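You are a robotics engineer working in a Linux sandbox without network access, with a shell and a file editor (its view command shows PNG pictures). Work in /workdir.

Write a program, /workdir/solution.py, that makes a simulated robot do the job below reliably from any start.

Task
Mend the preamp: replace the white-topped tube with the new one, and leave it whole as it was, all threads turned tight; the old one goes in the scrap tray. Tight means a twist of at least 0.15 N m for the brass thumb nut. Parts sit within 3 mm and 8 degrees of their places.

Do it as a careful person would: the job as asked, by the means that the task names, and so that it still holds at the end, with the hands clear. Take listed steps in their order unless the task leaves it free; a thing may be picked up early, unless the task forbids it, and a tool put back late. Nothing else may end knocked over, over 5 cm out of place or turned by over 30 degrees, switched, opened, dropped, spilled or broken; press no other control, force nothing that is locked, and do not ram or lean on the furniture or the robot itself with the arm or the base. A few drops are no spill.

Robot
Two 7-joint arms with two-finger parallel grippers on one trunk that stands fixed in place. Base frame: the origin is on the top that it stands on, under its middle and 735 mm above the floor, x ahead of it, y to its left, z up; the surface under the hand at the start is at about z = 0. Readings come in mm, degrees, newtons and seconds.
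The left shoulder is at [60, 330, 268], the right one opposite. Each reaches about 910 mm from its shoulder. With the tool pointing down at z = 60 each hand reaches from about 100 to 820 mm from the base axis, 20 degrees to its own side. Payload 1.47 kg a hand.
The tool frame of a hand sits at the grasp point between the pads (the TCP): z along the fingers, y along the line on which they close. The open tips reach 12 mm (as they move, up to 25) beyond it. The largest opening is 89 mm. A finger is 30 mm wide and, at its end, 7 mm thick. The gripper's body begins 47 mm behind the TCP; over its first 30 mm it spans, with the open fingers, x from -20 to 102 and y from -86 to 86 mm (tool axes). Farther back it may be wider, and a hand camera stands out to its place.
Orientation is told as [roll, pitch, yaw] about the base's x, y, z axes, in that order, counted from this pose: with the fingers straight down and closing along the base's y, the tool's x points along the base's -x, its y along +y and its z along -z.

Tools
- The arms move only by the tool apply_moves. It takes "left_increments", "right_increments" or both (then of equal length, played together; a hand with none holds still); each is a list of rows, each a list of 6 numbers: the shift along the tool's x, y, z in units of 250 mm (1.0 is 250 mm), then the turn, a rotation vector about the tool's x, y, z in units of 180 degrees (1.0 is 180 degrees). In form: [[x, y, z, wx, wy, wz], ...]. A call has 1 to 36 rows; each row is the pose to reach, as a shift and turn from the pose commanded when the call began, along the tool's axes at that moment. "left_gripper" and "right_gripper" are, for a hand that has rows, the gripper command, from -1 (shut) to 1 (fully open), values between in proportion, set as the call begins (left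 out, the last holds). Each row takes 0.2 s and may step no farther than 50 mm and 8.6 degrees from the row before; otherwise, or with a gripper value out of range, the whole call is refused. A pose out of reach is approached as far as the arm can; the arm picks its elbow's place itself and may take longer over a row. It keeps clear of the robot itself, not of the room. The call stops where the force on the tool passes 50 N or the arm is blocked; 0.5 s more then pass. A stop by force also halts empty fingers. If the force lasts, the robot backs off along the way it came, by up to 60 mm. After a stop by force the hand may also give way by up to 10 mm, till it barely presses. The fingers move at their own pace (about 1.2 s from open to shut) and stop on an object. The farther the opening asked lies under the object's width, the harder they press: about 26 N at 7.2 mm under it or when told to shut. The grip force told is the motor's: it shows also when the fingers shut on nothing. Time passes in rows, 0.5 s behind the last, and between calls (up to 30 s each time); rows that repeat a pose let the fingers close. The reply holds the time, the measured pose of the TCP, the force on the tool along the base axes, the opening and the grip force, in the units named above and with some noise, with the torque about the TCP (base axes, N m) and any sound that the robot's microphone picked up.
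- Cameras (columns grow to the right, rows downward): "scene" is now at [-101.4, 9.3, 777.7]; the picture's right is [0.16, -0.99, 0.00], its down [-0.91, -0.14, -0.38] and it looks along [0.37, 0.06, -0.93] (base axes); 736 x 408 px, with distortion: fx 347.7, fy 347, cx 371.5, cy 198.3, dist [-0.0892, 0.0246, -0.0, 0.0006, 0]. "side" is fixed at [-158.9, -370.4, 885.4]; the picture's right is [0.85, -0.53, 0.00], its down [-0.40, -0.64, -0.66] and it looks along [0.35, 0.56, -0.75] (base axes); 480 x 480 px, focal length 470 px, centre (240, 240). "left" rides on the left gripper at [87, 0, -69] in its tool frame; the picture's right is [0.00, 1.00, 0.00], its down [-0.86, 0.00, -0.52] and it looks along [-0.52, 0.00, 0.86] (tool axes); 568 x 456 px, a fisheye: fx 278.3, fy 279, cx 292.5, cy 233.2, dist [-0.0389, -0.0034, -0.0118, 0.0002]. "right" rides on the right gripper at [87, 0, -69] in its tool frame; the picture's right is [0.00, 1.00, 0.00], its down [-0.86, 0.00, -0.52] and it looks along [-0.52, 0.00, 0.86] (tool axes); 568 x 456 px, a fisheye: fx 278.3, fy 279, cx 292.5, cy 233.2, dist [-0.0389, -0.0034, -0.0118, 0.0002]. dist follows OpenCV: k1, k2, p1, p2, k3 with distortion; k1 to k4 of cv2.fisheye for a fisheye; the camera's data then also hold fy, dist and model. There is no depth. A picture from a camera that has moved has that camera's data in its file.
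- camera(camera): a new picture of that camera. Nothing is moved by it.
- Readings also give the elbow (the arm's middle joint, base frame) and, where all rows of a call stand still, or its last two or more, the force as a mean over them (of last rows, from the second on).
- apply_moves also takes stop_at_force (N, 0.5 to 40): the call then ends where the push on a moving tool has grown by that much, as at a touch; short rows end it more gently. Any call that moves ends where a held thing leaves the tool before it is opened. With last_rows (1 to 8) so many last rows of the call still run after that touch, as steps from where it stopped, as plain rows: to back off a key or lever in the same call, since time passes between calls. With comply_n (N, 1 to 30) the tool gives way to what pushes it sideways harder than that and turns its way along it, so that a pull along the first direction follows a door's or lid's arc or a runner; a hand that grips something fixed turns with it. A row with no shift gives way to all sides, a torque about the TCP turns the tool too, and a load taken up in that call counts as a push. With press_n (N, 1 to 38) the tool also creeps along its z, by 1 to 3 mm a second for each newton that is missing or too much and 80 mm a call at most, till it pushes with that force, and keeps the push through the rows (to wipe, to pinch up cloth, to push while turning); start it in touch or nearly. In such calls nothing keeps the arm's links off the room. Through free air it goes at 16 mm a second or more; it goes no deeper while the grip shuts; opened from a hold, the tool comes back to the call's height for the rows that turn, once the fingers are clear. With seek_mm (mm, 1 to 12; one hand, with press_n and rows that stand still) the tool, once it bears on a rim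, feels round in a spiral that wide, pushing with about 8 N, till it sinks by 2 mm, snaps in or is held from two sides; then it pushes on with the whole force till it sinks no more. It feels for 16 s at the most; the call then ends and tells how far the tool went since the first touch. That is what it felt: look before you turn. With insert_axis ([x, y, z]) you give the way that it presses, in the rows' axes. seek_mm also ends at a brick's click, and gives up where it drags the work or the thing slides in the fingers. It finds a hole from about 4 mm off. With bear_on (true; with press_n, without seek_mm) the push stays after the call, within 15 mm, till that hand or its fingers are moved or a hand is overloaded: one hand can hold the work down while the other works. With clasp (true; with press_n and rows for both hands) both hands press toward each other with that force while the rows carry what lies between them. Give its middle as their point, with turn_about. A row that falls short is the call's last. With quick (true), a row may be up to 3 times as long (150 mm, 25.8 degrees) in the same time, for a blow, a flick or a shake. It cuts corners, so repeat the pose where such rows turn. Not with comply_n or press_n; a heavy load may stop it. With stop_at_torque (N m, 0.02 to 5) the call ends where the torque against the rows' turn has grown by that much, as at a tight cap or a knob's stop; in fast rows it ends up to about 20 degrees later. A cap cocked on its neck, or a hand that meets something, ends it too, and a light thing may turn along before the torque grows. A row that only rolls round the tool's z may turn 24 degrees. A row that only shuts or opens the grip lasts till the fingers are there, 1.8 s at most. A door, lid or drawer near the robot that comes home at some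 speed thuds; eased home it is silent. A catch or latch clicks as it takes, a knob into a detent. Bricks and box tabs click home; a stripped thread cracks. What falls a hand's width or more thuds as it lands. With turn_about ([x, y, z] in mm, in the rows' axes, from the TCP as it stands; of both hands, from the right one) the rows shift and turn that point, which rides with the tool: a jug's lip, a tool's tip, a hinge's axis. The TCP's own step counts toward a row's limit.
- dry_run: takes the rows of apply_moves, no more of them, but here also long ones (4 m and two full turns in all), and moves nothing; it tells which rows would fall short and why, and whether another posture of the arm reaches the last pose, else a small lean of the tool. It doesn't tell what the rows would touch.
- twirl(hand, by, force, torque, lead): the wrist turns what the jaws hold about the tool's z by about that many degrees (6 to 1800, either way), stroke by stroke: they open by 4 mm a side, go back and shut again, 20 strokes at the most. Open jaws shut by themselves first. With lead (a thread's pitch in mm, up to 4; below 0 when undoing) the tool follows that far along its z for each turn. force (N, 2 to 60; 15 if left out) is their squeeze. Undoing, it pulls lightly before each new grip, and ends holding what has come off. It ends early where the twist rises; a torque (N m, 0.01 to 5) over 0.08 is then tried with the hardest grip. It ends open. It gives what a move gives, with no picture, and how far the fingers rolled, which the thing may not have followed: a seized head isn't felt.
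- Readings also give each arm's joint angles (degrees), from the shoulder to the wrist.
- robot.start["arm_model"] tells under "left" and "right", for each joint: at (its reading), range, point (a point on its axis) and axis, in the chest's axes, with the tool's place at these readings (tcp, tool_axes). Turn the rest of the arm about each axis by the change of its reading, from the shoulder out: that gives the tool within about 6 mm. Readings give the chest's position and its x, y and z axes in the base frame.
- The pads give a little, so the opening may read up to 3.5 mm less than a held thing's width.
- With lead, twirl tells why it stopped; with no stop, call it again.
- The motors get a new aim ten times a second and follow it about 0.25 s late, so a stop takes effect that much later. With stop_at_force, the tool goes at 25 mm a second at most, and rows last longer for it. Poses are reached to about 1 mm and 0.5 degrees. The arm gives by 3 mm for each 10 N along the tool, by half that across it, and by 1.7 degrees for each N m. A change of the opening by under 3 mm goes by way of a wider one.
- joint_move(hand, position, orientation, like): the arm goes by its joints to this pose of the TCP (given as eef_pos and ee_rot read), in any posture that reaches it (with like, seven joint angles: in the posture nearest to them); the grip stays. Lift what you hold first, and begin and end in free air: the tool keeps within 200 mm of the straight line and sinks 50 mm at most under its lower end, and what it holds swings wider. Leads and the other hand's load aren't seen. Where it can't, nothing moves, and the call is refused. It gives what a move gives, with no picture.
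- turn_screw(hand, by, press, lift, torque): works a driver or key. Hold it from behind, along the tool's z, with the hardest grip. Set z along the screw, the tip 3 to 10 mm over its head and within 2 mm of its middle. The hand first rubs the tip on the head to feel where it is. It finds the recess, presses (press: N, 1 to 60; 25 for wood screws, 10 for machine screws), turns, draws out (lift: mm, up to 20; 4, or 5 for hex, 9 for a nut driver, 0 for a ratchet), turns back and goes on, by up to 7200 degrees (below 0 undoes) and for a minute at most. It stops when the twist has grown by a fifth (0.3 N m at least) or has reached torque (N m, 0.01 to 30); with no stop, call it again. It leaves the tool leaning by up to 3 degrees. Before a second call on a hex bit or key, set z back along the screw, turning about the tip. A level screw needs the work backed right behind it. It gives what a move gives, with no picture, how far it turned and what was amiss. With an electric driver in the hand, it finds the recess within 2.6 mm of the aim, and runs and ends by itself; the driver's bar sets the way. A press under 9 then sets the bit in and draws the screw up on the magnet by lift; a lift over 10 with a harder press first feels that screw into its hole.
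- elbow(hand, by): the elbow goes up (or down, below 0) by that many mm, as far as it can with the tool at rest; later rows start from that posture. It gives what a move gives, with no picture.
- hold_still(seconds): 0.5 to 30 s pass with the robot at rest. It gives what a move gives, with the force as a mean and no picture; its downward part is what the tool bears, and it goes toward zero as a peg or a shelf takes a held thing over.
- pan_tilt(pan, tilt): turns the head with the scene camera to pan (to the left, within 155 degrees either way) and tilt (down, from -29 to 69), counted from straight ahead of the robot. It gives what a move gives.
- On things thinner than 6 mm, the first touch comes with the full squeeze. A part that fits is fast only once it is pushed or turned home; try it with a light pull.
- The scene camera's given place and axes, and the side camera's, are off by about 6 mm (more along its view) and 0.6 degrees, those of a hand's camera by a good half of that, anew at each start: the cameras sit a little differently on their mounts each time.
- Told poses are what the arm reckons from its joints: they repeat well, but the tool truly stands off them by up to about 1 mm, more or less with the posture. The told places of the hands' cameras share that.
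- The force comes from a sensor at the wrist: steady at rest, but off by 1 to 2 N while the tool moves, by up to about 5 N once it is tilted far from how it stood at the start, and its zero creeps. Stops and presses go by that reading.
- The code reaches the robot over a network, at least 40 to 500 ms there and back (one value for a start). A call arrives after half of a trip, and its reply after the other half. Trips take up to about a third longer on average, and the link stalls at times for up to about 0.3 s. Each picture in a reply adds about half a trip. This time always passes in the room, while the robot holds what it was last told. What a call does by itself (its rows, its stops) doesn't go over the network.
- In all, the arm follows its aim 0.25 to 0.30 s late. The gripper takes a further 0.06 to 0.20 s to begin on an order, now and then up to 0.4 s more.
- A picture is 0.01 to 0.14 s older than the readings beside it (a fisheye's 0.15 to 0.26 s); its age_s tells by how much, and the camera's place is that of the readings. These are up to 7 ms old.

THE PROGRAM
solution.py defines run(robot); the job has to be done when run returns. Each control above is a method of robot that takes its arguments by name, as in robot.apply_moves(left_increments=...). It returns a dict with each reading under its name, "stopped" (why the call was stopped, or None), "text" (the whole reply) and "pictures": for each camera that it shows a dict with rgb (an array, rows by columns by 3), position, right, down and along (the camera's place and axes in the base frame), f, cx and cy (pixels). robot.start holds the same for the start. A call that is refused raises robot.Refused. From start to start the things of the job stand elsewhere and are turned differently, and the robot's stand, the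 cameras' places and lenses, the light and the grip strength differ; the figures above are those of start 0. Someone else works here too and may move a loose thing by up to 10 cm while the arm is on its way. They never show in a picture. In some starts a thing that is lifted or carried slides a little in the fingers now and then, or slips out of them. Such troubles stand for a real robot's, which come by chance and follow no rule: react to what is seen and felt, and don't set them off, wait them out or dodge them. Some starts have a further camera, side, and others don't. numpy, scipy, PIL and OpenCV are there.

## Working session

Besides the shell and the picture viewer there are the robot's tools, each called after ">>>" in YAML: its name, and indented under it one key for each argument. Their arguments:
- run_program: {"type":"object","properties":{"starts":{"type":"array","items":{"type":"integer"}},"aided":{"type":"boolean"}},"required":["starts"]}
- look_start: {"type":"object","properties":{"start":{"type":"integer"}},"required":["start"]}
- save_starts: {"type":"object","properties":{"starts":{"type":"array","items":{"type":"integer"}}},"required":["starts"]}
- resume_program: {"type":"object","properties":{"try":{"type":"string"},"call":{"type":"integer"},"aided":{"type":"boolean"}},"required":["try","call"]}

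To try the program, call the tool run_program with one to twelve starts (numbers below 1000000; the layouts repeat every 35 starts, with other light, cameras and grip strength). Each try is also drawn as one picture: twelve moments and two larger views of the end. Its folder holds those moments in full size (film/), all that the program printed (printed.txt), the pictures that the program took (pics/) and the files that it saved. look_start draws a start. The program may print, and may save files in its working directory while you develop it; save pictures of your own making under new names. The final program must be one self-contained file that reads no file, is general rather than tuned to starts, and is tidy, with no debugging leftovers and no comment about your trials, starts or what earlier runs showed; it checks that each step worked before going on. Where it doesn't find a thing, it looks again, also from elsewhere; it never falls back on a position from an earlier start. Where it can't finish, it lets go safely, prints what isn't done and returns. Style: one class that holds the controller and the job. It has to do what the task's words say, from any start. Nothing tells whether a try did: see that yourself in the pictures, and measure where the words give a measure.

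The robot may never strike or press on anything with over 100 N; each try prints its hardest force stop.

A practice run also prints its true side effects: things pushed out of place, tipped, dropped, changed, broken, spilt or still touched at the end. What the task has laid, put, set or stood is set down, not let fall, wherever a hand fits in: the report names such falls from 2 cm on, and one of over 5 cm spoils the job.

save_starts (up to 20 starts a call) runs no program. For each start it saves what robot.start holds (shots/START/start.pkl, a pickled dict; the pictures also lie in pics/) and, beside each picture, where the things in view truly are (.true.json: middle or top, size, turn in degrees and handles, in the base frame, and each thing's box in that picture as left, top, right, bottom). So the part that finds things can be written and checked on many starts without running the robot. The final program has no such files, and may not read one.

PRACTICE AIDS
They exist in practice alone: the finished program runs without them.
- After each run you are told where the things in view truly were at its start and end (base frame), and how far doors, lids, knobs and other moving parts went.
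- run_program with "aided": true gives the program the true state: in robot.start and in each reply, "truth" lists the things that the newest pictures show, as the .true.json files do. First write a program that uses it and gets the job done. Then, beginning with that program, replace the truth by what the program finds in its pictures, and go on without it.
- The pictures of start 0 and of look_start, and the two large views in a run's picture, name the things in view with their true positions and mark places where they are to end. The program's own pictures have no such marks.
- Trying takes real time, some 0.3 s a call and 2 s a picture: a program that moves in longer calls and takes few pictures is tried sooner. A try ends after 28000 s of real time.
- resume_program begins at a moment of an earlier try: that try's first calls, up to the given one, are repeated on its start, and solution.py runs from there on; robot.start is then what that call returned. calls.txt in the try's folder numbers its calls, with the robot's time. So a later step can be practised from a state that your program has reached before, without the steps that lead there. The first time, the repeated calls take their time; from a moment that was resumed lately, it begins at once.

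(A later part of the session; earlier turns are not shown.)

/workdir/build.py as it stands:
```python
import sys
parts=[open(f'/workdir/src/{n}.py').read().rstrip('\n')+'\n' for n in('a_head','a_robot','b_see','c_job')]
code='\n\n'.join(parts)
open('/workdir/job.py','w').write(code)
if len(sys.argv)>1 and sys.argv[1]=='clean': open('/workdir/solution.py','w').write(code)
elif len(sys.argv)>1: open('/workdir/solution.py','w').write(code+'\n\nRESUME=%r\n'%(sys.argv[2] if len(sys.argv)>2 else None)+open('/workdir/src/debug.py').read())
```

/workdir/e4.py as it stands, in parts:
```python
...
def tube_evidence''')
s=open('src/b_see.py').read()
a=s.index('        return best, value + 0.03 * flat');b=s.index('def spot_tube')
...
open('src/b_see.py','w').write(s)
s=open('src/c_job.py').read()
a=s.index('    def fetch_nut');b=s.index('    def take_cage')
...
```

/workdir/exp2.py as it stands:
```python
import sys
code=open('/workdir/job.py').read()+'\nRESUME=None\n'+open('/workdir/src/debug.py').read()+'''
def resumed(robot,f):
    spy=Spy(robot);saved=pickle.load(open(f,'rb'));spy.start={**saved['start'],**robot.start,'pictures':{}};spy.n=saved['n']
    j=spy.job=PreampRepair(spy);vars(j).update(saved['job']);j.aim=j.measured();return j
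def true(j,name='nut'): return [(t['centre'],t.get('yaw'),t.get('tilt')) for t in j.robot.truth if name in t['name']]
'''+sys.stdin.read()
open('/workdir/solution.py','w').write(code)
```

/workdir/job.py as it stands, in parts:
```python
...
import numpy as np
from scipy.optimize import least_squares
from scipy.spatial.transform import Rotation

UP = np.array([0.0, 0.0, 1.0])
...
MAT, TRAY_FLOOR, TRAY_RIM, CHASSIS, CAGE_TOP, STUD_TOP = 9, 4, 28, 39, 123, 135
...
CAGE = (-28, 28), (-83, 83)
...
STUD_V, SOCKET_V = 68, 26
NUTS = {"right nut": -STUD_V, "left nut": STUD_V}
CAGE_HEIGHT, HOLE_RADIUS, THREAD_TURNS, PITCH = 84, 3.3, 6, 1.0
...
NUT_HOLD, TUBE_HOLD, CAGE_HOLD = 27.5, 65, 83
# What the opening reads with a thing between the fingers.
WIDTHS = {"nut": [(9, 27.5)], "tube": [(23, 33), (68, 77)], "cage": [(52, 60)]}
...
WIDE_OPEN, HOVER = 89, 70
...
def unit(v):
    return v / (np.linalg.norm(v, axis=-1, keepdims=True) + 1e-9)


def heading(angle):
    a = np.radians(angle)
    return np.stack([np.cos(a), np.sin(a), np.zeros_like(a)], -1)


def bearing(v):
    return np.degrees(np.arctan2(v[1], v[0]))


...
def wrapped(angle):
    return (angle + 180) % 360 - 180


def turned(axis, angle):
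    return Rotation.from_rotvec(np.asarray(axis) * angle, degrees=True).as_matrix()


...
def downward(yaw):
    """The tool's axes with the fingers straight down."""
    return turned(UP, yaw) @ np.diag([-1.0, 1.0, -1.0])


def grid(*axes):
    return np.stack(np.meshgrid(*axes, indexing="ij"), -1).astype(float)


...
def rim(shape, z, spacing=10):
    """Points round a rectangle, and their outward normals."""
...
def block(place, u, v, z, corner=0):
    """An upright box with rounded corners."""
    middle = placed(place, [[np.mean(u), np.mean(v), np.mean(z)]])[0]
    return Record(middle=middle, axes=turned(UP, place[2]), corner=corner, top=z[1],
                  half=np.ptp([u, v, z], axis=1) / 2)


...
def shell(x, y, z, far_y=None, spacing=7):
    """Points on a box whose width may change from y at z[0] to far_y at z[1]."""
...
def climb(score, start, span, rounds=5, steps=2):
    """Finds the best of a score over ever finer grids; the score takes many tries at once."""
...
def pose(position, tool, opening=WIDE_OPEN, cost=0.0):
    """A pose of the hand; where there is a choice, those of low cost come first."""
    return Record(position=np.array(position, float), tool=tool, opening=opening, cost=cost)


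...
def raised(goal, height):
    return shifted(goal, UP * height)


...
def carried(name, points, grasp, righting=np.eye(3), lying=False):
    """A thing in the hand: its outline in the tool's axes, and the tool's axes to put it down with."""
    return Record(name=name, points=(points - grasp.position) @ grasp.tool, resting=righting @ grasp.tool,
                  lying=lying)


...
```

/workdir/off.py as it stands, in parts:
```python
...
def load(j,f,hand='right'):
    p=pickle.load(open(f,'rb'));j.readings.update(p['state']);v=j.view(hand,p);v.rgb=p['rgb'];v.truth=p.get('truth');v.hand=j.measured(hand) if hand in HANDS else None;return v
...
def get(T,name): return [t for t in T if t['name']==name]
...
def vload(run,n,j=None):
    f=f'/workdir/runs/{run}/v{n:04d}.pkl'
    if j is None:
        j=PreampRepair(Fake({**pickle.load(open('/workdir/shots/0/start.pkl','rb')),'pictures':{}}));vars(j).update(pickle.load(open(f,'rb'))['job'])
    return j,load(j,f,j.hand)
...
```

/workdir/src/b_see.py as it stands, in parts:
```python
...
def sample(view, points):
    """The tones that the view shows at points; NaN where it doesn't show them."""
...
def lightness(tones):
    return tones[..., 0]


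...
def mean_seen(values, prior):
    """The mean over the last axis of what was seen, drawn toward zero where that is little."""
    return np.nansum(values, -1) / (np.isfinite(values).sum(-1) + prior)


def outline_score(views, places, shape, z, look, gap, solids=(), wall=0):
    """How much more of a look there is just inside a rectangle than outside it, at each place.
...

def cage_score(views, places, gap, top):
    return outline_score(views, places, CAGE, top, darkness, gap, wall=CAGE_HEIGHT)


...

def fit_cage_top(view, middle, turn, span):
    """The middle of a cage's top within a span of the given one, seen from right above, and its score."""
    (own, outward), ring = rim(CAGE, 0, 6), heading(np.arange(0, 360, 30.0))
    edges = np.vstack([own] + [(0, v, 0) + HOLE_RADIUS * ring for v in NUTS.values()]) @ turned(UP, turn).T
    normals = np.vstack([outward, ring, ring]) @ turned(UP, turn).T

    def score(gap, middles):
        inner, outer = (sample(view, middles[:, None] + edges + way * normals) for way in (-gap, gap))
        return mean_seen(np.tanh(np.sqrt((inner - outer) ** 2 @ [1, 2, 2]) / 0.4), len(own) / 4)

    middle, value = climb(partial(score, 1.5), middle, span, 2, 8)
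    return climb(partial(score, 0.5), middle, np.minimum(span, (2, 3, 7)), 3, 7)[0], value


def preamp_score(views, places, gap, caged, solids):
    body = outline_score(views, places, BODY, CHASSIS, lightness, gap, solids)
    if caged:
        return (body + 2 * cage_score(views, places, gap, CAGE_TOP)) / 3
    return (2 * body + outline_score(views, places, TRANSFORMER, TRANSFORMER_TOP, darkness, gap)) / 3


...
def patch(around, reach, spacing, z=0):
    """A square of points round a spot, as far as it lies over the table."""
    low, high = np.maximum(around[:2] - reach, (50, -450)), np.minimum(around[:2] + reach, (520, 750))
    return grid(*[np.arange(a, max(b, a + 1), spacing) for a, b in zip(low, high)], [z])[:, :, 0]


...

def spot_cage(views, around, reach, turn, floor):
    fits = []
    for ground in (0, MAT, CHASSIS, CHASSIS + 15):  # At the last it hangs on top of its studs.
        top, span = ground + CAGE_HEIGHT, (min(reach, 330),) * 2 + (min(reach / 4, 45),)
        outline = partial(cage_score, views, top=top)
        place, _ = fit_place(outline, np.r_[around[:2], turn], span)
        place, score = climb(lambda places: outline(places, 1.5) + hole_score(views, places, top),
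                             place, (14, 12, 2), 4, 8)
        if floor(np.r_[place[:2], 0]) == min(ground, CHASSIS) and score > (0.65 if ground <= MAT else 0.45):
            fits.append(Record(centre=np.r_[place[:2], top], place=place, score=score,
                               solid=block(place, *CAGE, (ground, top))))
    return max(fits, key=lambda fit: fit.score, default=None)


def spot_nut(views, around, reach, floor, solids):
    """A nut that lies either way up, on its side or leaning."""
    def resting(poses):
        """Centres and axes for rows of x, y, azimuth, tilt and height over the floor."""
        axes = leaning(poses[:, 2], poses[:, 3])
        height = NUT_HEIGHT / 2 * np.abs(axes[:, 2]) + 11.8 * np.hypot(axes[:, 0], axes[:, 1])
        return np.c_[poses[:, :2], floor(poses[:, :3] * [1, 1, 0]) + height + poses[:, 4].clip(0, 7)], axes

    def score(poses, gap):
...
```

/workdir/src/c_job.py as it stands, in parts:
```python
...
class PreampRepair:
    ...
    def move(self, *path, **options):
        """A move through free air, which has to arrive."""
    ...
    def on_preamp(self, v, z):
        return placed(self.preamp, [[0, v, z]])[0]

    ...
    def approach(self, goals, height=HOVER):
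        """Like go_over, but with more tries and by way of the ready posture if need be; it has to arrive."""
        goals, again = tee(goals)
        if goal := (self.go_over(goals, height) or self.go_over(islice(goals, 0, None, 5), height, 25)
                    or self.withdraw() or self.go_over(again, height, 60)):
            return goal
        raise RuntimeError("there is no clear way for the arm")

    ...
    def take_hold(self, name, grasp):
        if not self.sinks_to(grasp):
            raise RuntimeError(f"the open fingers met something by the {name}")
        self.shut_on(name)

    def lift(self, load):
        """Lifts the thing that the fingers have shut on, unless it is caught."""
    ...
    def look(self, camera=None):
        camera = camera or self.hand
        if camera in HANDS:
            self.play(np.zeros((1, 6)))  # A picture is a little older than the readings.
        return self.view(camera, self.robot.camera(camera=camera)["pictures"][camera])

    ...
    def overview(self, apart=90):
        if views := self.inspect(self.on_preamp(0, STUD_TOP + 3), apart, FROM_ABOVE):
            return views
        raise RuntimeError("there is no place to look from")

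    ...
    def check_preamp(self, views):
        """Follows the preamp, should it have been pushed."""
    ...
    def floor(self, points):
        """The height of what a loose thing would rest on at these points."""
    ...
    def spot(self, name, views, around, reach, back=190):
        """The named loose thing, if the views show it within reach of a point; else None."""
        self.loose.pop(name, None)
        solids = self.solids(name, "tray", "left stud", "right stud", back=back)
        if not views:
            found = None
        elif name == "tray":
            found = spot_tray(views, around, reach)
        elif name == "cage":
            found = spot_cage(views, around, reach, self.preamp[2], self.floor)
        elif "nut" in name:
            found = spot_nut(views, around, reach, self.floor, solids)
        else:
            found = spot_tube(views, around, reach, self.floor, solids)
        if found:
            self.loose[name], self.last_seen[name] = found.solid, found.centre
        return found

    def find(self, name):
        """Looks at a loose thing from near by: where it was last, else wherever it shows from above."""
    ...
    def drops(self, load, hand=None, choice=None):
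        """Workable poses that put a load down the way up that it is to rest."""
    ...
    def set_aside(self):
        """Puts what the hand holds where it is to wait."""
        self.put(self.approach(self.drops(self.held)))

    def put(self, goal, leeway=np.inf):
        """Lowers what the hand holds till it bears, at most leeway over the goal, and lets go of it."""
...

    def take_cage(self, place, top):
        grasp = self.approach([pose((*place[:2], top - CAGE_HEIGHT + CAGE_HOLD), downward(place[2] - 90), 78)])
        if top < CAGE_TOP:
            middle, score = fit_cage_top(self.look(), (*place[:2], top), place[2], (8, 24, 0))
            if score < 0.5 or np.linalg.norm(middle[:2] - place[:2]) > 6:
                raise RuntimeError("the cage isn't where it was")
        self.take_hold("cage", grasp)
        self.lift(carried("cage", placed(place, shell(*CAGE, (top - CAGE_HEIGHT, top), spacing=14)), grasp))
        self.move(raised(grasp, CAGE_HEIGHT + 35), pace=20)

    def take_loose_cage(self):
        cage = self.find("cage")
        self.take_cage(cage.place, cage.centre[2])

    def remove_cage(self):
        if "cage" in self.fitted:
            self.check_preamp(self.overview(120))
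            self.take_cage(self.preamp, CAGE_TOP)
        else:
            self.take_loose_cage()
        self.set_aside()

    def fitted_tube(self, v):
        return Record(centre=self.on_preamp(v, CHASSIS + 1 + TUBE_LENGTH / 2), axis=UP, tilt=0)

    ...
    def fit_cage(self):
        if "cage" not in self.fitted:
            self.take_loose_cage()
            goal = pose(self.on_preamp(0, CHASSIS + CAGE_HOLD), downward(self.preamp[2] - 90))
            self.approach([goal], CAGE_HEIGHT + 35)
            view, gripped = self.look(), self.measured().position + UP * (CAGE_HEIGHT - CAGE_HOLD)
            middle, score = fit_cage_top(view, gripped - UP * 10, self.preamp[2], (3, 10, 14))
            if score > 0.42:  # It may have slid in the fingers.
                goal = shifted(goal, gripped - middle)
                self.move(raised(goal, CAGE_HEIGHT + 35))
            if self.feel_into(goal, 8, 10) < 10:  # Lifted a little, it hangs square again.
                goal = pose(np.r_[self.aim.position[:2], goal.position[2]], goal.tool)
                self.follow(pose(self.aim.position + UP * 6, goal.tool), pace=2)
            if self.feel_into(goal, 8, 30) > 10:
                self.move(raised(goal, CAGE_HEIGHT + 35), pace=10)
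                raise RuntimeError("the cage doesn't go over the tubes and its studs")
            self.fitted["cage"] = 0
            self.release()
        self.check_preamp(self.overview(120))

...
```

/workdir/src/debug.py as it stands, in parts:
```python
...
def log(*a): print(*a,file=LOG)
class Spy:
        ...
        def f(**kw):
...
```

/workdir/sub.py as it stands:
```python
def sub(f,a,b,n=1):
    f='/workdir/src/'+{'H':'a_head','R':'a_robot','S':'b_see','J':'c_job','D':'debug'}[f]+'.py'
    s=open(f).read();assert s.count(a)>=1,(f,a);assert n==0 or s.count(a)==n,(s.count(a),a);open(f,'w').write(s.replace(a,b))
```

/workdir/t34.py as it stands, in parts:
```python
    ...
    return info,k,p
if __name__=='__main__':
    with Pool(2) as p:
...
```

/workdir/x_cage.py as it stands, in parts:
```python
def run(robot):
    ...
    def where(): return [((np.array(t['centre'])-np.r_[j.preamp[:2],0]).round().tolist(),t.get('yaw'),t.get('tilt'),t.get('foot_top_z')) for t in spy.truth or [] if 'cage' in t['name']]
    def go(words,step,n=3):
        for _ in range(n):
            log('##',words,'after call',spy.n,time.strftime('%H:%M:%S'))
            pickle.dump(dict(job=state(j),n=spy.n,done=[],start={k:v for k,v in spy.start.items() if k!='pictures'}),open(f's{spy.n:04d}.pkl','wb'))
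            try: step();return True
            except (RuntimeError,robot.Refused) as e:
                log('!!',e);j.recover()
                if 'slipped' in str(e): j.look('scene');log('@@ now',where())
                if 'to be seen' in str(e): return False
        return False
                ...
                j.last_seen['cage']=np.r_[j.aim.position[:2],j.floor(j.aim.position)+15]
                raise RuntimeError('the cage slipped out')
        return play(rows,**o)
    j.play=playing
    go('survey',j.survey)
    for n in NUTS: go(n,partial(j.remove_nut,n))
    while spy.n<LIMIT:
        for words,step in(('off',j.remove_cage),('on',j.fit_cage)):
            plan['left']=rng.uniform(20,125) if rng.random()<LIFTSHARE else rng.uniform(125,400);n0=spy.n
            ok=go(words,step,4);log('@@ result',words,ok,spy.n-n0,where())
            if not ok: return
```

View /workdir/v/m.png

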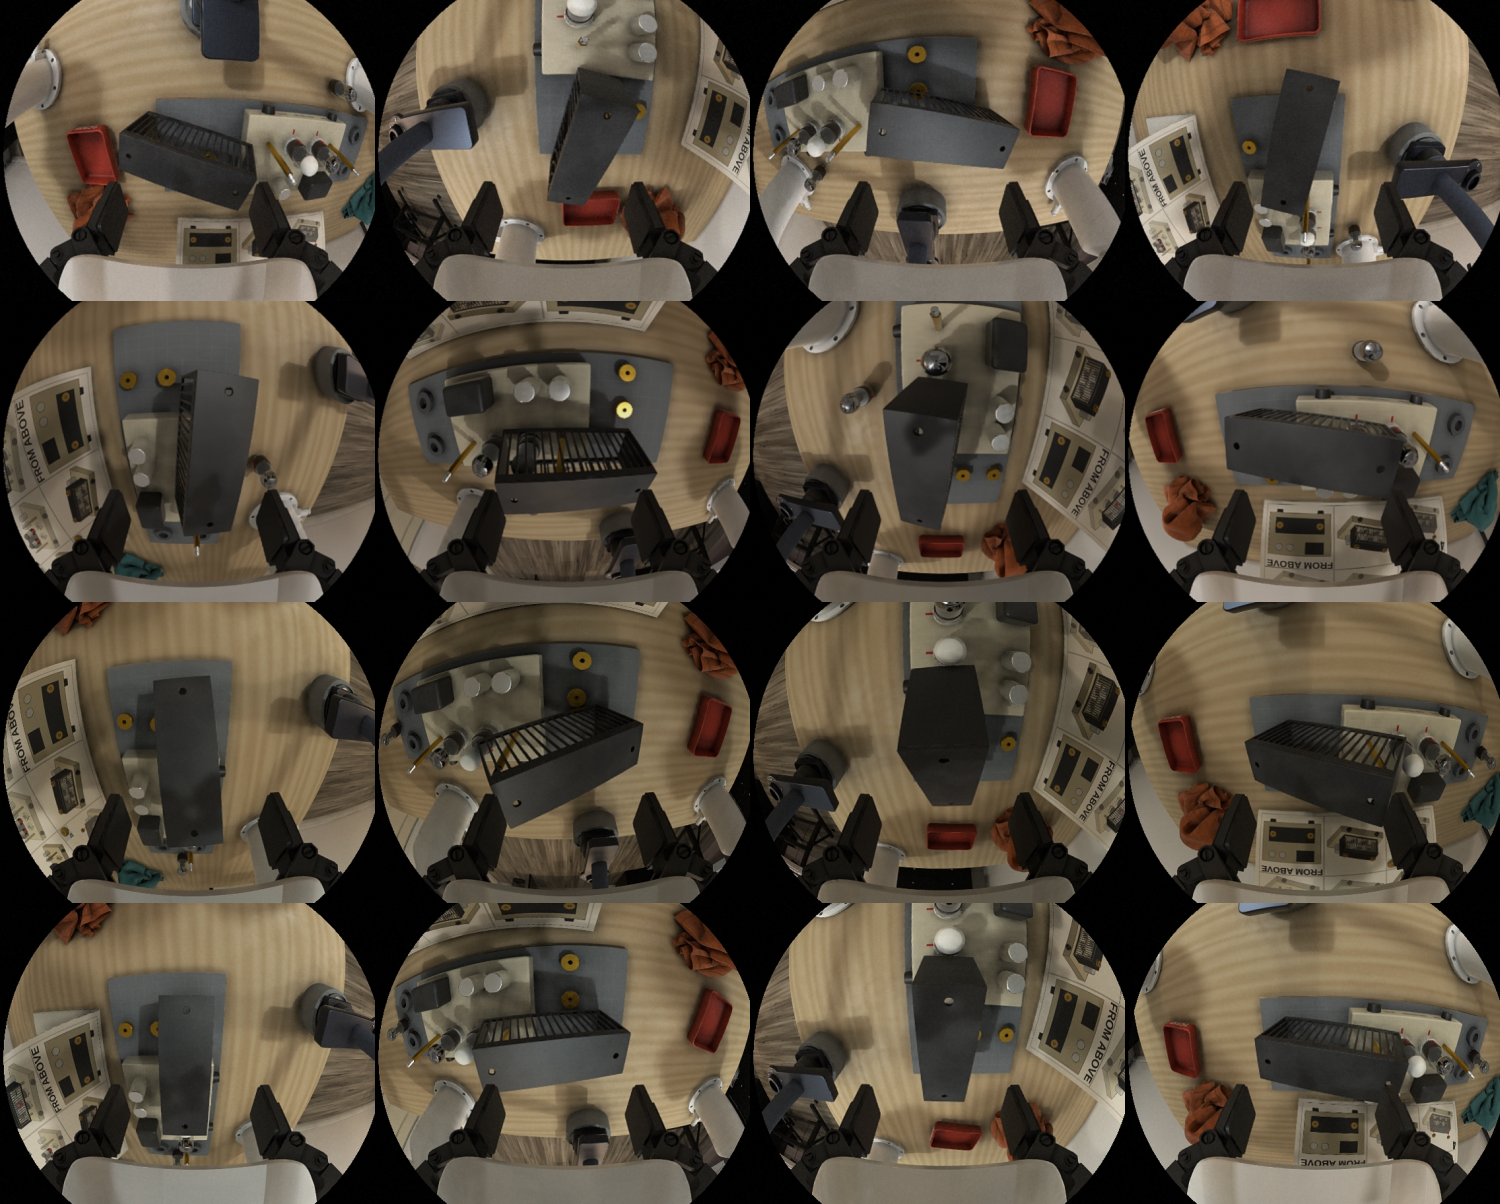

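```bash
cd /workdir; cat > cg.py <<'EOF'
from off import *
from scipy.ndimage import maximum_filter

def cage_axes(poses):
    return Rotation.from_euler("ZXY", poses[..., 3:], degrees=True).as_matrix()

def cage_edges():
    (top, outward), down = rim(CAGE, 0, 16), np.arange(-76, 0, 17)
    corners = [((u, v, z), (np.sign(u), 0, 0), (0, np.sign(v), 0)) for u, v, z in product(*CAGE, down)]
    rims = [(point - UP * drop, normal, way) for point, normal in zip(top, outward) for drop, way in ((0, UP), (CAGE_HEIGHT, -UP))]
    return np.moveaxis(np.array(corners + rims, float), 1, 0)
E=cage_edges()
def box_score(views, poses, gap):
    axes = cage_axes(poses).swapaxes(1, 2)
    own, a, b = (x @ axes for x in E)
    points, steps = poses[:, None, :3] + own, []
    for view in views:
        toward_a, toward_b = ((n * (view.eye - points)).sum(-1, keepdims=True) for n in (a, b))
        outward = gap * unit(a * np.abs(toward_b) + b * np.abs(toward_a))
        step = lightness(sample(view, points + outward) - sample(view, points - outward))
        steps.append(np.where((toward_a * toward_b)[..., 0] < 0, np.tanh(step / 0.3), np.nan))
    return mean_seen(np.concatenate(steps, -1), 15)

def holes_score(views, poses):
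    axes = cage_axes(poses).swapaxes(1, 2)
    ring, terms = heading(np.arange(0, 360, 30.0)), []
    for view, v in product(views, (STUD_V,-STUD_V)):
        inner, around = (lightness(sample(view, poses[:, None, :3] + ((0, v, 0) + ring * r) @ axes)) for r in (2, 4.4))
        level = around.mean(-1, keepdims=True)
        terms.append(np.tanh(np.abs(inner - level) / 0.25) - np.tanh(np.abs(around - level) / 0.25))
    return mean_seen(np.concatenate(terms, -1), 3)

def hole_map(view):
    light, radius = np.nan_to_num(lightness(view.tones),nan=9), np.linalg.norm(grid(*[np.arange(-15, 16)] * 2), axis=-1)
    maps = []
    for size in (2.7, 4, 6):
        core, ring = (m / m.sum() for m in (radius < 0.7 * size, np.abs(radius / size - 1.9) < 0.4))
        level = cv2.filter2D(light, -1, ring)
        spread = np.sqrt((cv2.filter2D(light ** 2, -1, ring) - level ** 2).clip(0))
        maps.append(np.tanh(np.abs(cv2.filter2D(light, -1, core) - level) / 0.25) * np.exp(-spread / 0.12) * (level < view.level))
    return cv2.dilate(np.max(maps, 0), np.ones((3, 3), np.uint8))

def hole_spots(views, around, reach, count=10):
    space = patch(around, reach + 70, 2.5)[:, :, None] + UP * np.arange(60, 180, 3)[:, None]
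    total = sum(np.sqrt(np.nan_to_num(sample(Record(**vars(view) | {"tones": np.dstack([hole_map(view)] * 3)}), space)[..., 0])) for view in views)
    top = np.flatnonzero((total >= maximum_filter(total, 7)) & (total > 0.5))
    best=top[np.argsort(-total.flat[top])[:count]]
    return space.reshape(-1, 3)[best], total.flat[best]

def spot2(views, around, reach, verbose=False):
    holes,vals=hole_spots(views, around, reach)
    turns = grid(np.arange(-60, 61, 6), np.arange(-42, 43, 6), [0]).reshape(-1, 3)
    along = STUD_V * cage_axes(np.c_[turns, turns])[:, :, 1]
    tries = [np.c_[np.vstack([hole + along, hole - along]), np.vstack([turns, turns])] for hole in holes]
    tries = [(poses, box_score(views, poses, 5)) for poses in tries]
    fits=[]
    for poses, values in sorted(tries, key=lambda t: -t[1].max())[:3]:
        best, _ = climb(lambda p: box_score(views, p, 3), poses[values.argmax()], (4, 4, 4, 3, 3, 6), 2, 1)
        best, _ = climb(lambda p: box_score(views, p, 2)+holes_score(views,p), best, (3, 3, 3, 2, 2, 3), 4, 1)
        fits.append((best,_))
    best,score=max(fits,key=lambda f:f[1],default=(None,0))
    if verbose: print(np.c_[holes,vals],[t[1].max().round(2) for t in tries],fits)
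    return best,score
if __name__=='__main__':
  from multiprocessing import Pool
  def case(c):
    run,g,T,old=c;j,_=vload(run,g[0]);V=[vload(run,n,j)[1] for n in g];t=time.time()
    b,s=spot2(V,j.last_seen['cage'],140)
    if b is None: return f'{run} {g[0]} None true {T["centre"]} {T["yaw"]} {T["tilt"]}'
    c=b[:3]-42*cage_axes(b)[:,2]
    return f'{run} {g[0]} n{len(g)} err {(c-T["centre"]).round(1)} turn {wrapped(b[3]-90-T["yaw"]):.1f} pitch {b[4]:.1f} roll {b[5]:.1f} true {T["tilt"]} s {s:.2f} box {box_score(V,b[None],2)[0]:.2f} {time.time()-t:.1f}s old {old[-12:]}'
  C=pickle.load(open('t37.pkl','rb'));seen={};S=[]
  for c in C:
    k=(c[0],c[2]['tilt']);seen[k]=seen.get(k,0)+1
    if seen[k]<=(1 if c[2]['tilt'] in(0,176) else 3): S.append(c)
  with Pool(2) as p:
    for o in p.imap(case,S): print(o)
EOF
time OMP_NUM_THREADS=1 python3 cg.py
```

```text
042_start0 454 n3 err [-0.   0.3 -0.4] turn -0.8 pitch 2.2 roll -1.5 true 0 s 0.92 box 0.44 2.2s old ] score=0.9}
042_start1 438 n2 err [0.  0.9 2. ] turn 0.0 pitch 0.8 roll 0.0 true 0 s 1.14 box 0.42 1.1s old  score=0.95}
042_start10 289 n2 err [-1.1  0.   1.3] turn 0.2 pitch 0.2 roll -0.4 true 0 s 1.33 box 0.57 1.0s old  score=1.16}
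042_start11 395 n2 err [-0.4  0.6  1.1] turn -0.2 pitch 0.2 roll 0.0 true 0 s 1.30 box 0.55 1.3s old None
042_start19 708 n3 err [0.4 0.5 0.9] turn -0.2 pitch -0.2 roll 0.4 true 0 s 1.19 box 0.62 1.7s old  score=1.23}
042_start2 426 n3 err [-0.4 -0.3  1.1] turn 0.0 pitch 0.0 roll 0.0 true 0 s 1.24 box 0.60 1.9s old  score=1.07}
042_start24 325 n2 err [ 0.6 -0.   1.8] turn 0.0 pitch 0.2 roll -0.4 true 0 s 1.29 box 0.51 1.3s old  score=1.08}
042_start34 345 n2 err [0.3 0.  1.1] turn 0.0 pitch 0.8 roll 0.0 true 0 s 1.14 box 0.50 1.4s old ] score=1.1}
042_start6 655 n3 err [-0.3 -0.2  1.5] turn 0.0 pitch 0.2 roll 0.4 true 0 s 1.21 box 0.53 1.6s old  score=1.09}
044_start82 388 n2 err [-0.2 -1.7 -1.4] turn -1.8 pitch -1.8 roll 0.4 true 0 s 1.05 box 0.47 1.3s old  score=1.05}
044_start83 366 n2 err [-0.7 -0.   1.5] turn 0.0 pitch 0.2 roll -0.4 true 0 s 1.36 box 0.60 1.0s old  score=1.23}
044_start84 399 n2 err [-1.   0.9  0.8] turn 0.5 pitch 0.2 roll 0.0 true 0 s 1.23 box 0.53 1.3s old  score=1.23}
044_start85 374 n2 err [0.5 0.5 1.8] turn -0.2 pitch 0.8 roll -0.4 true 0 s 1.19 box 0.49 1.1s old  score=1.15}
044_start86 373 n2 err [-0.4 -0.7  0.8] turn 0.2 pitch 0.0 roll -0.4 true 0 s 1.25 box 0.51 1.1s old  score=1.26}
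044_start87 364 n2 err [0.1 0.7 3.1] turn -1.2 pitch 2.8 roll 0.8 true 0 s 0.89 box 0.45 1.3s old  score=1.15}
044_start88 438 n2 err [-0.5 -0.8  1.9] turn 0.2 pitch -0.2 roll 0.4 true 0 s 1.27 box 0.51 1.1s old  score=0.94}
044_start89 364 n2 err [-0.6  0.2  0.9] turn -0.2 pitch 0.2 roll 0.4 true 0 s 1.34 box 0.58 1.1s old  score=1.26}
044_start90 377 n2 err [-0.2  0.3  1.5] turn 0.5 pitch 0.5 roll -0.8 true 0 s 1.23 box 0.49 1.1s old  score=1.09}
044_start91 424 n2 err [ 1.1 -0.4  1.9] turn 0.0 pitch 0.0 roll -0.4 true 0 s 1.35 box 0.53 1.1s old  score=0.98}
044_start92 411 n2 err [-0.3 -1.1  1.4] turn 0.0 pitch 0.2 roll 0.4 true 0 s 1.25 box 0.52 1.2s old  score=1.09}
044_start93 355 n2 err [-0.3  0.2  1.1] turn 0.0 pitch 0.0 roll 0.4 true 0 s 1.20 box 0.51 1.2s old  score=1.11}
046_start129 432 n2 err [0.5 0.1 0.8] turn 0.2 pitch -0.2 roll -0.4 true 0 s 1.32 box 0.55 1.2s old  score=1.31}
046_start131 366 n2 err [-0.7  0.1  2.1] turn -0.2 pitch 0.2 roll 0.0 true 0 s 1.27 box 0.54 1.1s old  score=0.98}
046_start133 396 n2 err [-0.7  0.4  1.5] turn -0.2 pitch 0.8 roll -0.4 true 0 s 1.24 box 0.54 1.5s old  score=1.16}
046_start136 397 n2 err [-0.7  0.1  0.6] turn -0.5 pitch 0.8 roll 0.0 true 0 s 1.29 box 0.61 1.2s old  score=1.19}
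046_start151 373 n2 err [-0.7 -1.1  0.8] turn -0.2 pitch 0.2 roll 0.0 true 0 s 1.31 box 0.54 1.5s old  score=1.23}
046_start152 362 n2 err [-0.  -1.8 -1.2] turn -0.5 pitch -1.8 roll 0.4 true 0 s 1.03 box 0.47 1.4s old  score=1.06}
046_start153 370 n2 err [0.6 0.2 1. ] turn 0.5 pitch -0.2 roll -1.1 true 0 s 1.21 box 0.56 1.5s old  score=1.06}
046_start154 428 n2 err [-0.5  1.2  1.1] turn 0.0 pitch 0.2 roll -0.4 true 0 s 1.27 box 0.54 1.3s old  score=1.19}
046_start155 363 n2 err [ 0.2 -1.   1.5] turn -0.2 pitch 0.2 roll -0.8 true 0 s 1.28 box 0.51 1.2s old  score=1.04}
046_start156 372 n2 err [1.2 0.7 0.7] turn 0.0 pitch 0.2 roll -1.1 true 0 s 1.27 box 0.50 1.2s old  score=1.21}
046_start157 361 n2 err [0.  0.7 1.1] turn 0.5 pitch 0.5 roll -0.4 true 0 s 1.22 box 0.50 1.5s old  score=1.13}
046_start158 414 n2 err [-1.  -0.4  1.1] turn 0.8 pitch 0.0 roll 0.4 true 0 s 1.29 box 0.51 1.2s old  score=1.22}
057_start0 216 n4 err [-0.1 -0.8  2. ] turn 0.2 pitch 0.2 roll 1.1 true 1 s 0.90 box 0.72 2.2s old  score=0.74}
057_start0 247 n4 err [-0.2 -1.5  0.6] turn 0.2 pitch 0.8 roll 0.4 true 0 s 0.86 box 0.68 2.8s old  score=0.76}
057_start0 400 n4 err [-1.2  0.5  1. ] turn 0.2 pitch 5.2 roll -2.6 true 6 s 0.98 box 0.68 2.3s old  score=0.69}
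057_start0 730 n4 err [-0.7 -0.3  1.8] turn 0.5 pitch 12.2 roll 3.4 true 13 s 1.34 box 0.71 2.6s old None
057_start0 746 n4 err [-0.3 -0.2  2.1] turn 0.5 pitch 12.2 roll 3.4 true 13 s 1.10 box 0.58 2.1s old None
057_start0 772 n4 err [-1.6  0.   1.1] turn -0.2 pitch 12.0 roll 3.0 true 13 s 1.08 box 0.59 2.7s old None
057_start20 213 n4 err [-0.8  0.7  1.3] turn 0.5 pitch 31.8 roll -2.2 true 32 s 1.40 box 0.78 2.2s old None
057_start20 229 n4 err [1.  1.  1.4] turn 0.5 pitch 31.5 roll -3.8 true 32 s 1.10 box 0.77 2.6s old None
057_start20 251 n4 err [ 1.  -0.5  1.6] turn 0.2 pitch 31.5 roll -3.4 true 32 s 1.19 box 0.77 2.2s old None
057_start25 212 n4 err [11.9  9.6 29.9] turn 20.5 pitch -36.2 roll 5.6 true 0 s 0.35 box 0.27 3.2s old  score=0.76}
057_start25 353 n4 err [-0.5  0.1  1. ] turn 0.0 pitch 3.8 roll 0.8 true 4 s 1.41 box 0.73 2.4s old  score=0.49}
057_start25 497 n4 err [-1.5 -0.2  1.3] turn -0.5 pitch -7.5 roll 0.4 true 7 s 1.41 box 0.80 2.3s old  score=0.64}
057_start27 208 n4 err [-2.3 32.  -6.6] turn 3.0 pitch -14.0 roll 1.9 true 0 s 0.35 box 0.32 3.3s old  score=1.21}
057_start27 546 n4 err [24.5 -4.6  8.6] turn -27.2 pitch 19.2 roll 0.0 true 3 s 0.32 box 0.23 2.8s old  score=0.55}
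057_start27 644 n4 err [30.5 51.7 51.6] turn -158.5 pitch -38.8 roll 4.9 true 176 s 0.41 box 0.29 3.3s old None
057_start28 210 n4 err [ 0.3 -0.   0.4] turn 0.5 pitch 0.8 roll -1.1 true 0 s 0.84 box 0.67 3.3s old  score=0.75}
057_start28 418 n4 err [ 40.4 142.2  55. ] turn -89.8 pitch -39.8 roll 1.5 true 176 s 0.41 box 0.17 3.3s old None
057_start32 211 n4 err [15.2  3.8 10.4] turn 13.5 pitch 1.2 roll 2.2 true 0 s 0.34 box 0.22 3.4s old ] score=0.8}
057_start32 490 n4 err [0.1 0.8 1.5] turn 0.2 pitch -5.2 roll -3.0 true 6 s 1.08 box 0.71 3.3s old ] score=0.7}
057_start32 630 n4 err [0.1 0.4 1.1] turn -0.2 pitch 0.8 roll -0.8 true 1 s 0.88 box 0.76 3.3s old  score=0.79}
057_start33 213 n4 err [ 0.2 -0.3 -1.6] turn -0.2 pitch 14.2 roll -1.1 true 16 s 1.32 box 0.73 2.6s old None
057_start33 229 n4 err [-1.   0.2 -0. ] turn -0.5 pitch 16.0 roll -0.4 true 16 s 1.33 box 0.71 2.3s old None
057_start33 251 n4 err [0.1 1.1 0.9] turn 0.0 pitch 16.0 roll -0.4 true 16 s 1.24 box 0.70 2.3s old None
057_start4 213 n4 err [-1.3 -1.   1.3] turn 0.2 pitch 0.2 roll 0.4 true 0 s 1.21 box 0.60 2.2s old  score=0.99}
057_start4 281 n4 err [-0.2 -0.3  0.8] turn 0.2 pitch 10.5 roll -10.9 true 15 s 1.33 box 0.77 2.2s old None
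057_start4 297 n4 err [-0.3 -0.1  0.6] turn 0.5 pitch 10.5 roll -10.5 true 15 s 1.50 box 0.81 2.5s old None
057_start4 320 n4 err [1.6 1.  1. ] turn 0.5 pitch 10.8 roll -11.2 true 15 s 1.45 box 0.81 2.2s old None
real	1m0.633s
user	1m55.837s
sys	0m2.245s
```

```bash
cd /workdir; python3 - <<'EOF'
from sub import sub
import re
sub('H','from scipy.optimize import least_squares\n','from scipy.ndimage import maximum_filter\nfrom scipy.optimize import least_squares\n')
sub('H','''# What the opening reads''','''CAGE_CARRY = STUD_TOP + 23  # the height of the cage's foot on its way
# What the opening reads''')
s=open('src/b_see.py').read()
a=s.index('def cage_score(');b=s.index('def fit_cage_top(')
s=s[:a]+'''def cage_axes(poses):
    """A pose of the cage is the middle of its top, its turn, and its tilts about its own u and v."""
    return Rotation.from_euler("ZXY", poses[..., 3:], degrees=True).as_matrix()


@lru_cache(None)
def cage_edges():
    """Points along the cage's edges, and the normals of the two faces that meet at each."""
    rims = [(point - UP * drop, normal, way) for point, normal in zip(*rim(CAGE, 0, 16))
            for drop, way in ((0, UP), (CAGE_HEIGHT, -UP))]
    corners = [((u, v, -drop), (np.sign(u), 0, 0), (0, np.sign(v), 0))
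               for u, v, drop in product(*CAGE, range(8, CAGE_HEIGHT, 17))]
    return np.array(rims + corners, float).swapaxes(0, 1)


def cage_score(views, poses, gap):
    """How well the cage's dark outline shows in each of these poses."""
    edges, a, b = cage_edges()[:, None] @ cage_axes(poses).swapaxes(1, 2)
    edges, steps = edges + poses[:, None, :3], []
    for view in views:
        facing_a, facing_b = ((normals * (view.eye - edges)).sum(-1, keepdims=True) for normals in (a, b))
        outward = gap * unit(a * np.abs(facing_b) + b * np.abs(facing_a))
        step = lightness(sample(view, edges + outward) - sample(view, edges - outward))
        steps.append(np.where((facing_a * facing_b)[..., 0] < 0, np.tanh(step / 0.3), np.nan))
    return mean_seen(np.concatenate(steps, -1), 15)


def hole_score(views, poses):
    """How well the stud holes show, bright or dark, in the even top of a cage in each of these poses."""
    ring, axes, terms = heading(np.arange(0, 360, 30.0)), cage_axes(poses).swapaxes(1, 2), []
    for view, v in product(views, NUTS.values()):
        inner, around = (lightness(sample(view, poses[:, None, :3] + ((0, v, 0) + ring * r) @ axes))
                         for r in (2, 4.4))
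        level = around.mean(-1, keepdims=True)
        terms.append(np.tanh(np.abs(inner - level) / 0.25) - np.tanh(np.abs(around - level) / 0.25))
    return mean_seen(np.concatenate(terms, -1), 3)


def hole_view(view):
    """The view with, for its tones, how much each pixel looks like a hole in an even, dark plate."""
    light, maps = np.nan_to_num(lightness(view.tones), nan=9), []
    for size in (2.7, 4, 6):
        radius = np.linalg.norm(grid(*[np.arange(-15, 16)] * 2), axis=-1) / size
        core, ring = (m / m.sum() for m in (radius < 0.7, np.abs(radius - 1.9) < 0.4))
        level = cv2.filter2D(light, -1, ring)
        spread = np.sqrt((cv2.filter2D(light ** 2, -1, ring) - level ** 2).clip(0))
        contrast = np.abs(cv2.filter2D(light, -1, core) - level)
        maps.append(np.sqrt(np.tanh(contrast / 0.25) * np.exp(-spread / 0.12)) * (level < view.level))
    holes = cv2.dilate(np.max(maps, 0), np.ones((3, 3), np.uint8))
    return Record(**vars(view) | {"tones": np.dstack([holes] * 3)})


'''+s[b:]
a=s.index('def spot_cage(');b=s.index('def spot_nut(')
s=s[:a]+'''def spot_cage(views, around, reach, preamp, floor):
    """A cage that stands or leans: on its seat, or with a hole where several views agree on one."""
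    def refined(start, free=1):
        span = np.array([1, 1, free, 1, free, free])
        best, _ = climb(partial(cage_score, views, gap=3), start, span * (4, 4, 4, 3, 3, 6), 2, 1)
        return climb(lambda poses: cage_score(views, poses, 2) + hole_score(views, poses),
                     best, span * (3, 3, 3, 2, 2, 3), 4, 1 if free else 3)

    space = patch(around, reach + STUD_V, 2.5)[:, :, None] + UP * np.arange(60, 180, 3)[:, None]
    votes = sum(np.nan_to_num(lightness(sample(hole_view(view), space))) for view in views)
    votes = (votes * (votes >= maximum_filter(votes, 7))).ravel()
    turns = grid([0], [0], [0], preamp[2] + np.arange(-90, 90, 6), np.arange(-42, 43, 6), [0]).reshape(-1, 6)
    along = np.pad(STUD_V * cage_axes(turns)[..., 1], ((0, 0), (0, 3)))
    tries = [np.r_[hole, 0, 0, 0] + np.vstack([turns + along, turns - along])
             for hole in space.reshape(-1, 3)[np.argsort(-votes)[:10]]]
    tries = sorted([(poses, cage_score(views, poses, 5)) for poses in tries], key=lambda t: -t[1].max())
    seeds = [poses[values.argmax()] for poses, values in tries[:3]] + [np.insert(preamp, [2, 3, 3], [CAGE_TOP, 0, 0])]
    best, score = max(map(refined, seeds), key=lambda fit: fit[1])
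    if score < 0.55:
        return None
    level = floor(best[:3]) + CAGE_HEIGHT
    if np.abs(best[[2, 4, 5]] - (level, 0, 0)).max() < 4:
        best, _ = refined(np.r_[best[:2], level, best[3], 0, 0], 0)
    extent = shell(*CAGE, (-CAGE_HEIGHT, 0)) @ cage_axes(best * [0, 0, 0, 0, 1, 1]).T + UP * best[2]
    return Record(centre=best[:3], axes=cage_axes(best), score=score,
                  solid=block(best[[0, 1, 3]], *np.c_[extent.min(0), extent.max(0)]))


'''+s[b:]
open('src/b_see.py','w').write(s)
sub('S','''        return (body + 2 * cage_score(views, places, gap, CAGE_TOP)) / 3''','''        return (body + 2 * outline_score(views, places, CAGE, CAGE_TOP, darkness, gap, wall=CAGE_HEIGHT)) / 3''')
sub('J','spot_cage(views, around, reach, self.preamp[2], self.floor)','spot_cage(views, around, reach, self.preamp, self.floor)')
s=open('src/c_job.py').read()
a=s.index('    def take_cage(');b=s.index('    def fitted_tube(')
s=s[:a]+'''    def take_cage(self):
        """Lifts the cage, from its seat or wherever it is, till its foot is clear of the studs."""
        if "cage" in self.fitted:
            self.check_preamp(self.overview(120))
            cage = Record(centre=self.on_preamp(0, CAGE_TOP), axes=turned(UP, self.preamp[2]))
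        else:
            cage = self.find("cage")
        hold = cage.centre + cage.axes[:, 2] * (CAGE_HOLD - CAGE_HEIGHT)
        grasp = self.approach([pose(hold, cage.axes @ downward(-90), 78)])
        if cage.centre[2] <= MAT + CAGE_HEIGHT:
            middle, score = fit_cage_top(self.look(), cage.centre, cage.axes, (8, 24, 0))
            if score < 0.5 or np.linalg.norm(middle - cage.centre) > 6:
                raise RuntimeError("the cage isn't where it was")
        self.take_hold("cage", grasp)
        points = cage.centre + shell(*CAGE, (-CAGE_HEIGHT, 0), spacing=14) @ cage.axes.T
        self.lift(carried("cage", points, grasp, turned(UP, self.preamp[2]) @ cage.axes.T))
        self.move(raised(grasp, CAGE_CARRY - points[:, 2].min()), pace=20)

    def remove_cage(self):
        self.take_cage()
        self.set_aside()

'''+s[b:]
s=s.replace('self.take_loose_cage()','self.take_cage()').replace('CAGE_HEIGHT + 35','CAGE_CARRY - CHASSIS')
open('src/c_job.py','w').write(s)
sub('J','fit_cage_top(view, gripped - UP * 10, self.preamp[2], (3, 10, 14))','fit_cage_top(view, gripped - UP * 10, turned(UP, self.preamp[2]), (3, 10, 14))')
sub('J','''        self.put(self.approach(self.drops(self.held)))
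''','''        self.put(self.approach(self.drops(self.held), CAGE_CARRY - MAT if self.held.name == "cage" else HOVER))
''')
sub('S','def fit_cage_top(view, middle, turn, span):','def fit_cage_top(view, middle, axes, span):')
sub('S','for v in NUTS.values()]) @ turned(UP, turn).T','for v in NUTS.values()]) @ axes.T')
sub('S','np.vstack([outward, ring, ring]) @ turned(UP, turn).T','np.vstack([outward, ring, ring]) @ axes.T')
EOF
python3 build.py; cat > t38.py <<'EOF'
from off import *
from multiprocessing import Pool
import sys
def case(c):
    run,g,T,old=c;j,_=vload(run,g[0]);V=[vload(run,n,j)[1] for n in g];t=time.time();p=j.last_seen['cage']
    f=j.spot('cage',V,p,25) or j.spot('cage',V,p,140)
    if f is None: return f'{run} {g[0]} n{len(g)} None true {T["centre"]} {T["yaw"]} {T["tilt"]}'
    c=f.centre-42*f.axes[:,2];e=c-T['centre'];turn=wrapped(bearing(f.axes[:,0])-90-T["yaw"]);tilt=np.degrees(np.arccos(f.axes[2,2].clip(-1,1)))
    return ('ok ' if np.abs(e).max()<2 and abs(turn)<1.3 and abs(tilt-T['tilt'])<2 and f.score>.8 else '')+f'{run} {g[0]} n{len(g)} err {e.round(1)} turn {turn:.1f} tilt {tilt:.1f} true {T["tilt"]} z {T["centre"][2]} s {f.score:.2f} {time.time()-t:.1f}s'
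C=pickle.load(open('t37.pkl','rb'));seen={};S=[]
for c in C:
    k=(c[0],c[2]['tilt']);seen[k]=seen.get(k,0)+1
    if seen[k]<=(9 if c[2]['tilt']==0 else 2): S.append(c)
with Pool(2) as p: R=p.map(case,S)
print(len(R),sum(r.startswith('ok') for r in R));print('\n'.join(r for r in R if not r.startswith('ok')))
EOF
time OMP_NUM_THREADS=1 python3 t38.py
```

```text
104 90
042_start0 454 n3 err [ 1.3  4.8 -6.8] turn 0.4 tilt 7.8 true 0 z 51.0 s 0.89 2.1s
042_start11 403 n4 err [-0.6  4.6  0. ] turn 0.5 tilt 0.0 true 0 z 51.0 s 0.90 2.6s
044_start82 388 n2 err [-0.5 -0.4  0. ] turn -1.4 tilt 0.0 true 0 z 51.0 s 1.18 1.4s
046_start152 362 n2 err [ 0.5 -2.9  6.1] turn -0.1 tilt 4.3 true 0 z 51.0 s 0.84 1.2s
057_start0 746 n4 err [-0.6 -0.2  2.1] turn 1.1 tilt 12.7 true 13 z 63.0 s 1.10 2.3s
057_start20 229 n4 err [1.3 0.9 1.5] turn -1.6 tilt 31.7 true 32 z 89.0 s 1.09 2.4s
057_start27 208 n4 err [ 1.4 -1.2  2.4] turn 0.2 tilt 1.2 true 0 z 96.0 s 1.39 2.4s
057_start27 546 n4 err [ 0.9 -1.6  2.7] turn -0.1 tilt 3.4 true 3 z 83.0 s 0.87 2.4s
057_start27 644 n4 None true [243.0, -73.0, 49.0] 67.0 176
057_start27 660 n4 None true [243.0, -73.0, 49.0] 67.0 176
057_start28 418 n4 None true [269.0, -98.0, 47.0] 57.0 176
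057_start28 435 n4 None true [269.0, -98.0, 47.0] 57.0 176
057_start4 281 n4 err [-0.3 -0.4  0.6] turn -1.5 tilt 14.9 true 15 z 91.0 s 1.33 2.5s
057_start4 297 n4 err [-0.3 -0.2  0.7] turn -1.6 tilt 15.1 true 15 z 91.0 s 1.52 2.4s
real	2m4.617s
user	3m59.910s
sys	0m4.850s
```

```bash
cd /workdir; python3 - <<'EOF'
from sub import sub
sub('S','''    def refined(start, free=1):
        span = np.array([1, 1, free, 1, free, free])
        best, _ = climb(partial(cage_score, views, gap=3), start, span * (4, 4, 4, 3, 3, 6), 2, 1)
        return climb(lambda poses: cage_score(views, poses, 2) + hole_score(views, poses),
                     best, span * (3, 3, 3, 2, 2, 3), 4, 1 if free else 3)
''','''    def score(poses):
        return cage_score(views, poses, 2) + hole_score(views, poses)

    def refined(start):
        start, _ = climb(partial(cage_score, views, gap=3), start, (4, 4, 4, 3, 3, 6), 2, 1)
        return climb(score, start, (3, 3, 3, 2, 2, 3), 4, 1)
''')
sub('S','''    seeds = [poses[values.argmax()] for poses, values in tries[:3]] + [np.insert(preamp, [2, 3, 3], [CAGE_TOP, 0, 0])]
    best, score = max(map(refined, seeds), key=lambda fit: fit[1])
    if score < 0.55:
        return None
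    level = floor(best[:3]) + CAGE_HEIGHT
    if np.abs(best[[2, 4, 5]] - (level, 0, 0)).max() < 4:
        best, _ = refined(np.r_[best[:2], level, best[3], 0, 0], 0)
''','''    seeds = [np.r_[preamp[:2], CAGE_TOP, preamp[2], 0, 0]] + [poses[values.argmax()] for poses, values in tries[:3]]
    best, value = max(map(refined, seeds), key=lambda fit: fit[1])
    level = climb(score, np.r_[best[:2], floor(best[:3]) + CAGE_HEIGHT, best[3], 0, 0], (6, 12, 0, 3, 0, 0), 4, 5)
    if level[1] > value - 0.1:
        best, value = level
    if value < 0.55:
        return None
''')
sub('S','axes=cage_axes(best), score=score,','axes=cage_axes(best), score=value,')
EOF
python3 build.py; time OMP_NUM_THREADS=1 python3 t38.py
```

```text
104 92
042_start24 703 n2 err [ 0.6 -0.6  2. ] turn 0.7 tilt 0.2 true 0 z 51.0 s 1.26 1.9s
046_start131 366 n2 err [-0.7  0.6  2.3] turn -0.5 tilt 0.7 true 0 z 51.0 s 1.26 1.6s
057_start0 746 n4 err [-0.6 -0.2  2.1] turn 1.1 tilt 12.7 true 13 z 63.0 s 1.10 2.9s
057_start20 229 n4 err [1.3 0.9 1.5] turn -1.6 tilt 31.7 true 32 z 89.0 s 1.09 2.9s
057_start27 208 n4 err [ 1.4 -1.2  2.4] turn 0.2 tilt 1.2 true 0 z 96.0 s 1.39 3.0s
057_start27 546 n4 err [ 0.9 -1.6  2.7] turn -0.1 tilt 3.4 true 3 z 83.0 s 0.87 3.3s
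057_start27 644 n4 None true [243.0, -73.0, 49.0] 67.0 176
057_start27 660 n4 None true [243.0, -73.0, 49.0] 67.0 176
057_start28 418 n4 None true [269.0, -98.0, 47.0] 57.0 176
057_start28 435 n4 None true [269.0, -98.0, 47.0] 57.0 176
057_start4 281 n4 err [-0.3 -0.4  0.6] turn -1.5 tilt 14.9 true 15 z 91.0 s 1.33 3.0s
057_start4 297 n4 err [-0.3 -0.2  0.7] turn -1.6 tilt 15.1 true 15 z 91.0 s 1.52 2.7s
real	2m26.319s
user	4m41.961s
sys	0m4.491s
```

```bash
cd /workdir; python3 - <<'EOF'
from sub import sub
sub('S','''    level = climb(score, np.r_[best[:2], floor(best[:3]) + CAGE_HEIGHT, best[3], 0, 0], (6, 12, 0, 3, 0, 0), 4, 5)
    if level[1] > value - 0.1:
        best, value = level
''','''    level = np.r_[best[:2], floor(best[:3]) + CAGE_HEIGHT, best[3], 0, 0]
    level, level_value = climb(score, level, (6, 12, 0, 3, 0, 0), 4, 5)
    if level_value > value - 0.1 or np.abs(level - best).max() < 3.5:
        best, value = level, level_value
''')
EOF
python3 build.py; python3 - <<'EOF'
s=open('/workdir/x_cage.py').read()
s=s.replace("log('@@ now',where())","log('@@ now',where())\n                if any(w[2]>60 for w in where()): return False")
s=s.replace("rng.uniform(125,400)","rng.uniform(150,320)")
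open('/workdir/x_cage.py','w').write(s)
EOF
(cat x_cage.py; echo "SEED=1;LIMIT=520;LIFTSHARE=.1") | python3 exp2.py
```

```text
(no output)
```

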